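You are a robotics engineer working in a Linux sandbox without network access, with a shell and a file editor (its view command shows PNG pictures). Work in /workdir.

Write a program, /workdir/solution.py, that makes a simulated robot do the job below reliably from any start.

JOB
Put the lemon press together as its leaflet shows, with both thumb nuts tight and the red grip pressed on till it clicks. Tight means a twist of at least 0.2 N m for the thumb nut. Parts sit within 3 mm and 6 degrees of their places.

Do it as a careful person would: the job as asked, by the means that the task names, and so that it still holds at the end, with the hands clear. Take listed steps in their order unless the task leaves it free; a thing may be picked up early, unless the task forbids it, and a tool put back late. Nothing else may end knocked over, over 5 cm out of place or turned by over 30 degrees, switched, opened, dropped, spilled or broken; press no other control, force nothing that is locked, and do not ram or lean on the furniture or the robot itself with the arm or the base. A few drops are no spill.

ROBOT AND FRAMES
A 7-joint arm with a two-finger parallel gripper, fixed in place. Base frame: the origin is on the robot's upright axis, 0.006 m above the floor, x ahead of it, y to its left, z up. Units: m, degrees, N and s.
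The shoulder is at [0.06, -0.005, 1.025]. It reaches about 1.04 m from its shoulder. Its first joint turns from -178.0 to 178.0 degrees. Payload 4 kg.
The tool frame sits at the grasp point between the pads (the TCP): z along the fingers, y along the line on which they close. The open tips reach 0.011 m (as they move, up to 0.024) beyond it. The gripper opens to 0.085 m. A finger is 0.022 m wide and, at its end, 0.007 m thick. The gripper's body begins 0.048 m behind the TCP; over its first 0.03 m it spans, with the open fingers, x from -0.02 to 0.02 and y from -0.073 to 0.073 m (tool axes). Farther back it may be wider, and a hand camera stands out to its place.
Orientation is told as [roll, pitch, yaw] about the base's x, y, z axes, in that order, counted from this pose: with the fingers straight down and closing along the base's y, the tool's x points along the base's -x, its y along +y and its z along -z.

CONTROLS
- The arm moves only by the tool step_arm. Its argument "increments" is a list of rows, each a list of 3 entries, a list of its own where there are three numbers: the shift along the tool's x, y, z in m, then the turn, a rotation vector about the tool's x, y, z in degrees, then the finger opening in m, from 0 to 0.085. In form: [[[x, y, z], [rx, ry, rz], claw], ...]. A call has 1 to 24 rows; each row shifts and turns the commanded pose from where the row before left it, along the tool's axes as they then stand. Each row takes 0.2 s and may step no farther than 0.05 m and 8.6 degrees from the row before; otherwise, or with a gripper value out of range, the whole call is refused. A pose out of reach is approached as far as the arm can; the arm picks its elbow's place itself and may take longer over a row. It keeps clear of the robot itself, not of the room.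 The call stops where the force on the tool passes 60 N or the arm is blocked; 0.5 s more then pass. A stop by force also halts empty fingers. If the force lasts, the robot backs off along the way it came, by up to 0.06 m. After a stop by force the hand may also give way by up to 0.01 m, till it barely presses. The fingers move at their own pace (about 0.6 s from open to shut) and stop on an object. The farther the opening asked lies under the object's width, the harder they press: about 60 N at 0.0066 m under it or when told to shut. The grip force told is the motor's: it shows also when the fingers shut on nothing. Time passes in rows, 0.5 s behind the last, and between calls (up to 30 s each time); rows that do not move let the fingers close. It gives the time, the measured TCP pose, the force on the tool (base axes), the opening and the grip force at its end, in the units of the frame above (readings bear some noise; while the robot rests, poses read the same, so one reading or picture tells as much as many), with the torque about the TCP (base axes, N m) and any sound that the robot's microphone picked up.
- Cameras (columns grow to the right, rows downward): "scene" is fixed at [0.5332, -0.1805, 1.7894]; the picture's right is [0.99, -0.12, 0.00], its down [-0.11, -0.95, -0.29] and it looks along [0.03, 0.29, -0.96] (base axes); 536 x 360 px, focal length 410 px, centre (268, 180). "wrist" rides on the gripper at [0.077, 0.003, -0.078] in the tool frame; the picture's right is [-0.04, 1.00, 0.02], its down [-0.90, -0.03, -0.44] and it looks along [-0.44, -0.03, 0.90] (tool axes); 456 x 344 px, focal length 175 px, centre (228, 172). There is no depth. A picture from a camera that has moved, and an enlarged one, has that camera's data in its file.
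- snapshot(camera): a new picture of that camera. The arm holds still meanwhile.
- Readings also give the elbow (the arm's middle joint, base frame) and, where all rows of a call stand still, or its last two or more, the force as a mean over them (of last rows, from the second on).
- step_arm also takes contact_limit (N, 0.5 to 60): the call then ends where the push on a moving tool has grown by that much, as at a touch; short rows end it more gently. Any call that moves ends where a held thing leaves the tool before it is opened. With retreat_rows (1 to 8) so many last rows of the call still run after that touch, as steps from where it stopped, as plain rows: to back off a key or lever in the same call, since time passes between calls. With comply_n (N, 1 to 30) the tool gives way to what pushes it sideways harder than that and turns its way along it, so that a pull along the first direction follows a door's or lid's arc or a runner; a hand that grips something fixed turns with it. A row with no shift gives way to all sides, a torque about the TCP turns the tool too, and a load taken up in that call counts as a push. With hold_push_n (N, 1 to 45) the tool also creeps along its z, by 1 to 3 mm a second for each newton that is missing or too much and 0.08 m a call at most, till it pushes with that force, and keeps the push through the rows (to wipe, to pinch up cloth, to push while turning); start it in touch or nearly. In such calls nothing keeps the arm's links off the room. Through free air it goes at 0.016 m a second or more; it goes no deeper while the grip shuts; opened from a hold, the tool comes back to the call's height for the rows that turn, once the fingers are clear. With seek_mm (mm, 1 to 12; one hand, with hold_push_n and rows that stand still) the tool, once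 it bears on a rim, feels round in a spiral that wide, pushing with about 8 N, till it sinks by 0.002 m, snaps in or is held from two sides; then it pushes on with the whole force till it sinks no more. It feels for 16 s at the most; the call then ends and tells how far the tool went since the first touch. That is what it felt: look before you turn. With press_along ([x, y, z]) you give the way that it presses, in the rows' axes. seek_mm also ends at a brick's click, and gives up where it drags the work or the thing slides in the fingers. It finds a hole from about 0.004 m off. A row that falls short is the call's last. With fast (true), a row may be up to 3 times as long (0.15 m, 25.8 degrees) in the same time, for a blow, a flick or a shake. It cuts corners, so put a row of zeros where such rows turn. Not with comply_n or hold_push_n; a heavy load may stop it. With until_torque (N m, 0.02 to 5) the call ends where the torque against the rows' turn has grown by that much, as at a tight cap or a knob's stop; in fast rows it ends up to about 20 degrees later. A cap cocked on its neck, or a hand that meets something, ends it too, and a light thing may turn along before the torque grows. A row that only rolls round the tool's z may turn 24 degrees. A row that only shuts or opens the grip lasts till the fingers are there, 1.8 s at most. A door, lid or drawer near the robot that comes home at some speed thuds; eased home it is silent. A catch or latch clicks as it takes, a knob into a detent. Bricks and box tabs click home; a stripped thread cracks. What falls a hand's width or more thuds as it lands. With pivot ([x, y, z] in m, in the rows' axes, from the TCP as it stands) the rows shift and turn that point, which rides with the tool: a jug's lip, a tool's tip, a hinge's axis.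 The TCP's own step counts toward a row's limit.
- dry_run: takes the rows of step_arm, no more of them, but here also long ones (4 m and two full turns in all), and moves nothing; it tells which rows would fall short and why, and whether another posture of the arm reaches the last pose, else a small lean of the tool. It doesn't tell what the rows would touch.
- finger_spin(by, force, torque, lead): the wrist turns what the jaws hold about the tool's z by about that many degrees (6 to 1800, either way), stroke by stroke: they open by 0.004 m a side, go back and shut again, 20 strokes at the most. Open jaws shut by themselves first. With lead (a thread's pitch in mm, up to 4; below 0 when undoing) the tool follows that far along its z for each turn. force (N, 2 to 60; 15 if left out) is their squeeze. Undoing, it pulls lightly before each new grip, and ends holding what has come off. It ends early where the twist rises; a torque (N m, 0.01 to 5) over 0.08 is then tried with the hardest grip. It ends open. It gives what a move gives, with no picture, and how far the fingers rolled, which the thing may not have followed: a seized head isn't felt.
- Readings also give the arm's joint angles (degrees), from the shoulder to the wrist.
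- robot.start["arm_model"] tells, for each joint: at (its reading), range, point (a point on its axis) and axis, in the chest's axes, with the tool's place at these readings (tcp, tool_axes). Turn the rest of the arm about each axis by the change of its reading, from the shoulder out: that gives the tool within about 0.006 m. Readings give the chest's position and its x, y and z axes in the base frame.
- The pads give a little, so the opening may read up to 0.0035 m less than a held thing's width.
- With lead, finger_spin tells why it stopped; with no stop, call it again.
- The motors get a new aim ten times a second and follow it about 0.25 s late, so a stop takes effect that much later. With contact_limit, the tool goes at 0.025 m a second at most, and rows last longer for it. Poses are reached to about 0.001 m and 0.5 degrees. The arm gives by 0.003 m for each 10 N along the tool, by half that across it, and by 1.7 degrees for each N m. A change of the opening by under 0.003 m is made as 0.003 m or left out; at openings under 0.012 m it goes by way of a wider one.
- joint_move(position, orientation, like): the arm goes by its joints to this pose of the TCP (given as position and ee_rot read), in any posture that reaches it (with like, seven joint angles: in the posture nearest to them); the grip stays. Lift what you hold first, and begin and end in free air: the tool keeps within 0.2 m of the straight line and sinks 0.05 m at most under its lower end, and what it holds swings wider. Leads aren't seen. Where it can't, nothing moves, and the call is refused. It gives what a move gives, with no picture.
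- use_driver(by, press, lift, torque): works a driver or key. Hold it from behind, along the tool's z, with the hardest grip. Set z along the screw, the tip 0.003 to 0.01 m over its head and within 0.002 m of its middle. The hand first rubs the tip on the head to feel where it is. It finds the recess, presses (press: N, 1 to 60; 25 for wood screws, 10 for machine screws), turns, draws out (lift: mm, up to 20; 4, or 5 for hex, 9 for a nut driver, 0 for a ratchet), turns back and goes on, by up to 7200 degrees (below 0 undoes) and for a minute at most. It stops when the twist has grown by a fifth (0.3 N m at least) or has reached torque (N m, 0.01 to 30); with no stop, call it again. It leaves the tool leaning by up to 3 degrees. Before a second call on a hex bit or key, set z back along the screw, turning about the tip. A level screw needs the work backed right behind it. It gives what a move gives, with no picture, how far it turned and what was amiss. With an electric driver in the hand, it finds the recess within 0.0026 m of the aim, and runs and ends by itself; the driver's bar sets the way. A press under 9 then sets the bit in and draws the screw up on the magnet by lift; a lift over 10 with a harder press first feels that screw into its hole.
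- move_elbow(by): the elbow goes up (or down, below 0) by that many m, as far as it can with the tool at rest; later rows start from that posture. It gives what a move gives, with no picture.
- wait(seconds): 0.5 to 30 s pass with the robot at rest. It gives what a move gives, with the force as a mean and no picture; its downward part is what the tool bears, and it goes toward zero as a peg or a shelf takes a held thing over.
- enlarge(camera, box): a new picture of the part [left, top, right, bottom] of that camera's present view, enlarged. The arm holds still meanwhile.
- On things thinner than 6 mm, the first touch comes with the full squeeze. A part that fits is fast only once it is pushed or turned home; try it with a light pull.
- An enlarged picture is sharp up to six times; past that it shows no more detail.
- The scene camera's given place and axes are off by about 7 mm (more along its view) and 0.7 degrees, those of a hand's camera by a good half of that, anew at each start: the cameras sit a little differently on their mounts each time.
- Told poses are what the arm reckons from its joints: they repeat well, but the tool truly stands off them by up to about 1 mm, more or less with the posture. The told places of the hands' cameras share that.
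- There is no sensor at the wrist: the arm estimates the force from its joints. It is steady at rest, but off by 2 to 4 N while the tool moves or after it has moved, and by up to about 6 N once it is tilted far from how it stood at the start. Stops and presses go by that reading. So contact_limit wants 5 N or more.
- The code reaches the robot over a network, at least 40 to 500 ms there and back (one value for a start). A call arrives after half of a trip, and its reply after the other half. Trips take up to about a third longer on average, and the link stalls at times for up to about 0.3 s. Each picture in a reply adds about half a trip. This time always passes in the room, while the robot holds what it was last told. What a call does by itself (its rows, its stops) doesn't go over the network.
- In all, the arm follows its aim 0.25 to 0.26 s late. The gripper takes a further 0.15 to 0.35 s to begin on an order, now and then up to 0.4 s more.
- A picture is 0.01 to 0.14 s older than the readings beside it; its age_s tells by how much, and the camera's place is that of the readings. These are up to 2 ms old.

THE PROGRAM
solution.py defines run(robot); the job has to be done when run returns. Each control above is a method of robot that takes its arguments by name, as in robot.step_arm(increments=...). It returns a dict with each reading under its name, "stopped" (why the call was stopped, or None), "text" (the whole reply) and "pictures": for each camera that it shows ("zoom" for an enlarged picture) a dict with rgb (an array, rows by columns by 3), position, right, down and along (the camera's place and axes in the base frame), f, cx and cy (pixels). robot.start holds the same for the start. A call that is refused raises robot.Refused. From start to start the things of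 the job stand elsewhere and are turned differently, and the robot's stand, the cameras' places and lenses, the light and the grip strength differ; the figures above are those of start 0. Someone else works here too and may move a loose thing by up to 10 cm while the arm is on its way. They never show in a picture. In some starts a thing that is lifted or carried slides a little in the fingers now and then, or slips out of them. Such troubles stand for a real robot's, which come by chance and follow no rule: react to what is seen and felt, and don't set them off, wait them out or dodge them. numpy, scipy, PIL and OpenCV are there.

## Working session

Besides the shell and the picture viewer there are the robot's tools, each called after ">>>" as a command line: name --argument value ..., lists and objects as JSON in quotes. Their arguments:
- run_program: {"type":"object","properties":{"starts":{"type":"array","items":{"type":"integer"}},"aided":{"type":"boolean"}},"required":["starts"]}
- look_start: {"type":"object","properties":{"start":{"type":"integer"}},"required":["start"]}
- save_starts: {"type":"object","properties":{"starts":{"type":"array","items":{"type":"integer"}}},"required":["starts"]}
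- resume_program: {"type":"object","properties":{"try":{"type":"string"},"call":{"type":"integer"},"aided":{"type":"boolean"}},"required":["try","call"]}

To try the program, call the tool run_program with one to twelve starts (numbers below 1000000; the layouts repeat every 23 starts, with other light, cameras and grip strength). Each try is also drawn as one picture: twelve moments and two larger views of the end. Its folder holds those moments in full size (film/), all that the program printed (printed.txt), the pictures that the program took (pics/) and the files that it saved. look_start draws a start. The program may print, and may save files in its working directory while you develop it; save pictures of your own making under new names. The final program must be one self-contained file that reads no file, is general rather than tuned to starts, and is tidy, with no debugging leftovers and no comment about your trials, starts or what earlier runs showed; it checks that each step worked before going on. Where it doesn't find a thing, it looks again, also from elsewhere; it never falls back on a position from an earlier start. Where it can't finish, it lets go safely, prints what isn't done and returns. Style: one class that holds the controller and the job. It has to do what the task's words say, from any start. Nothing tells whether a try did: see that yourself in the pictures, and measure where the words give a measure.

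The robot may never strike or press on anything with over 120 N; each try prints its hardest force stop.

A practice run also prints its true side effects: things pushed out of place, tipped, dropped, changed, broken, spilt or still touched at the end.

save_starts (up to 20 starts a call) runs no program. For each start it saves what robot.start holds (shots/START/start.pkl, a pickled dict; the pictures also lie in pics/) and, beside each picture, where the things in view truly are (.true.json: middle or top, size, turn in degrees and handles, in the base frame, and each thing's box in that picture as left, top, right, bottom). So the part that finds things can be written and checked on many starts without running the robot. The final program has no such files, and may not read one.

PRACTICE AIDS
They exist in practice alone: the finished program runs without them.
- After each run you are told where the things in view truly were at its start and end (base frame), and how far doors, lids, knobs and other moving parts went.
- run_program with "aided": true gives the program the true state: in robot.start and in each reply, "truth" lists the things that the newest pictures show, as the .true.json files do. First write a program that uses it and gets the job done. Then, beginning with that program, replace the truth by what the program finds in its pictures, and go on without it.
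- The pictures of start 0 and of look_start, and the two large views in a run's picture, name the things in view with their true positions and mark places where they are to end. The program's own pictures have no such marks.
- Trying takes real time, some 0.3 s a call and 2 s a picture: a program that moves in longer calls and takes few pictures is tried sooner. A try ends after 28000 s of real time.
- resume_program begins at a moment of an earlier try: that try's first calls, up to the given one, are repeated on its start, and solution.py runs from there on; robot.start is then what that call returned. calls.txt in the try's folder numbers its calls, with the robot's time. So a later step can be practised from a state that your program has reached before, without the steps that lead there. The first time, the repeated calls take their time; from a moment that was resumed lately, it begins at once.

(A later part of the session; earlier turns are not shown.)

View /workdir/pics/last.png

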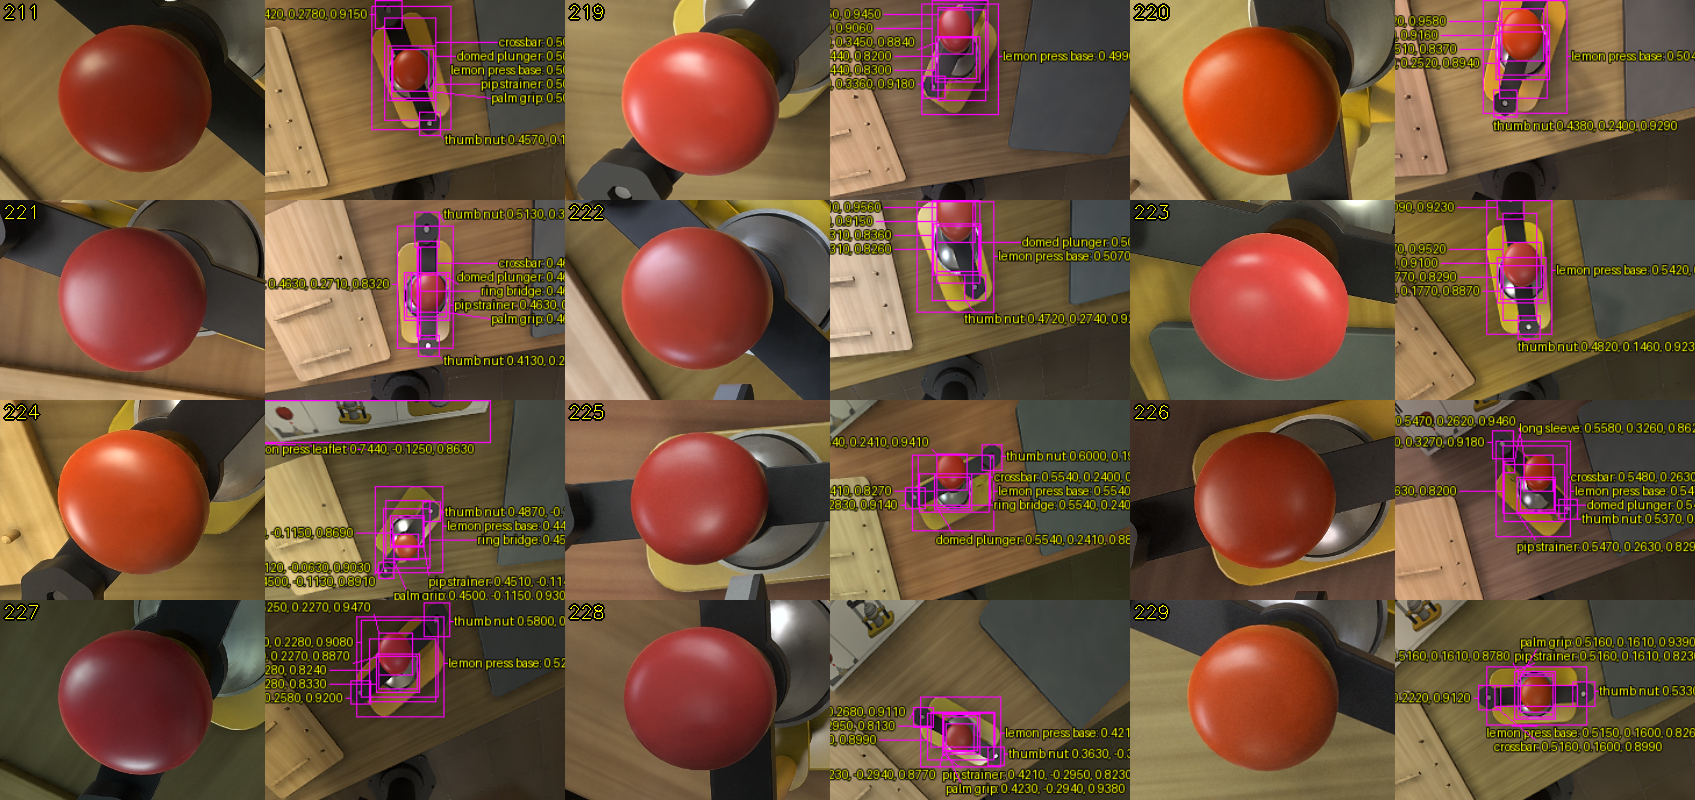

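```bash
cd /workdir && for s in 225 228; do n=$(tail -1 runs/044_start$s/calls.txt | cut -d' ' -f1); python3 tools/pp.py 044_$s $((n-62)) $n 7 0.4; cp pics/m.png pics/m$s.png; done; python3 -c "
import cv2,numpy as np
cv2.imwrite('pics/m2.png',np.vstack([cv2.imread('pics/m225.png'),cv2.imread('pics/m228.png')]))"; grep -n "^class\|^def run" solution.py; grep -n "open(\|np.load\|imread\|truth" solution.py
```

```text
1267:class LemonPressJob:
2285:def run(robot):
```

View /workdir/pics/m2.png

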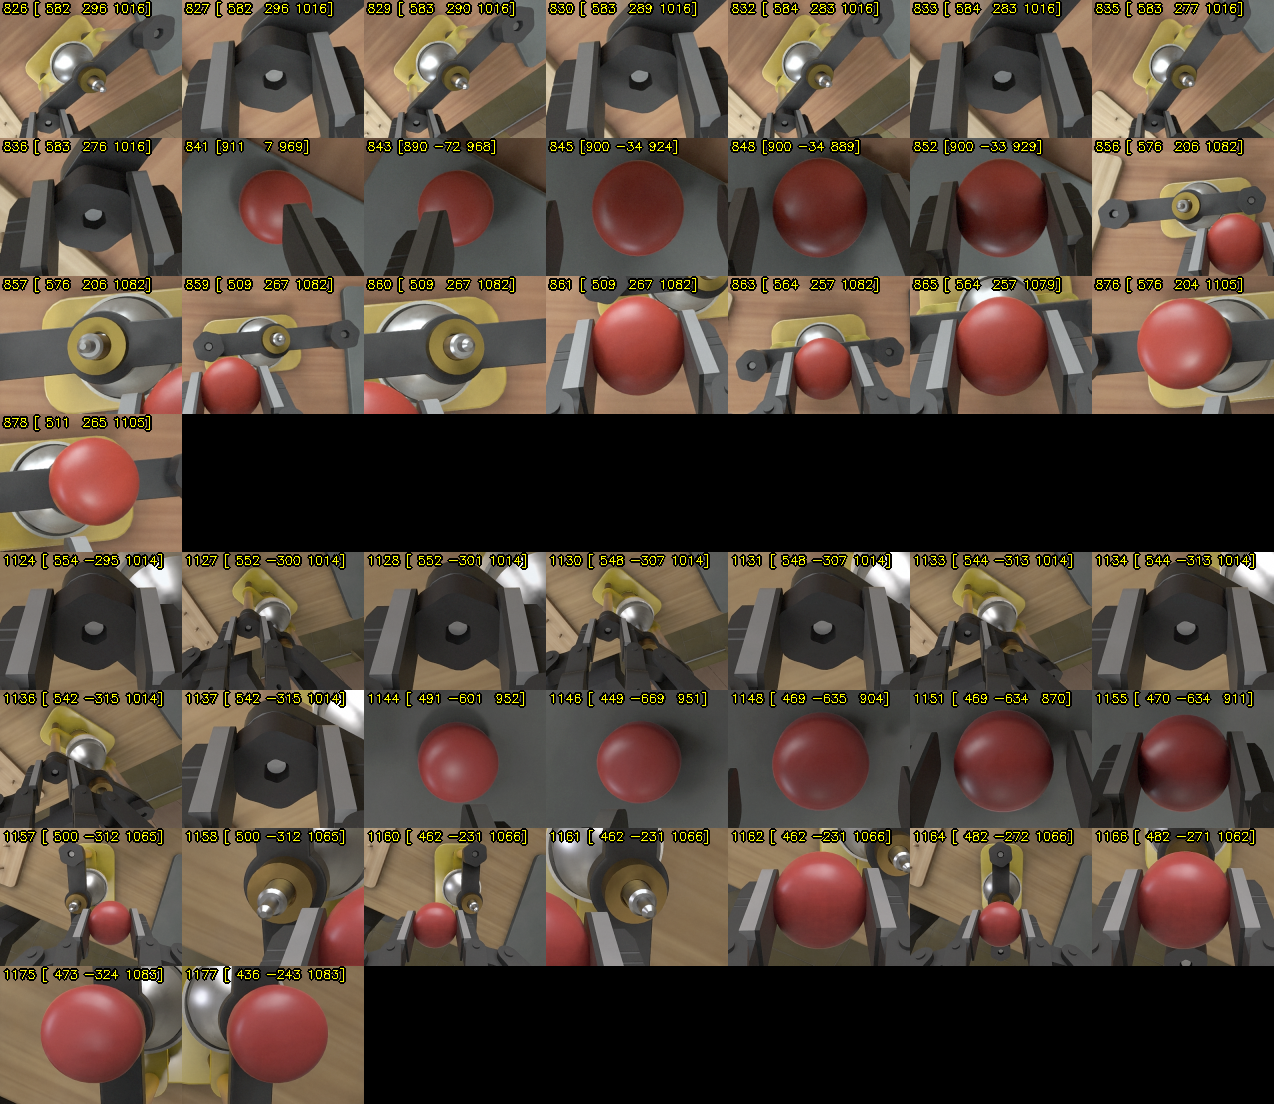

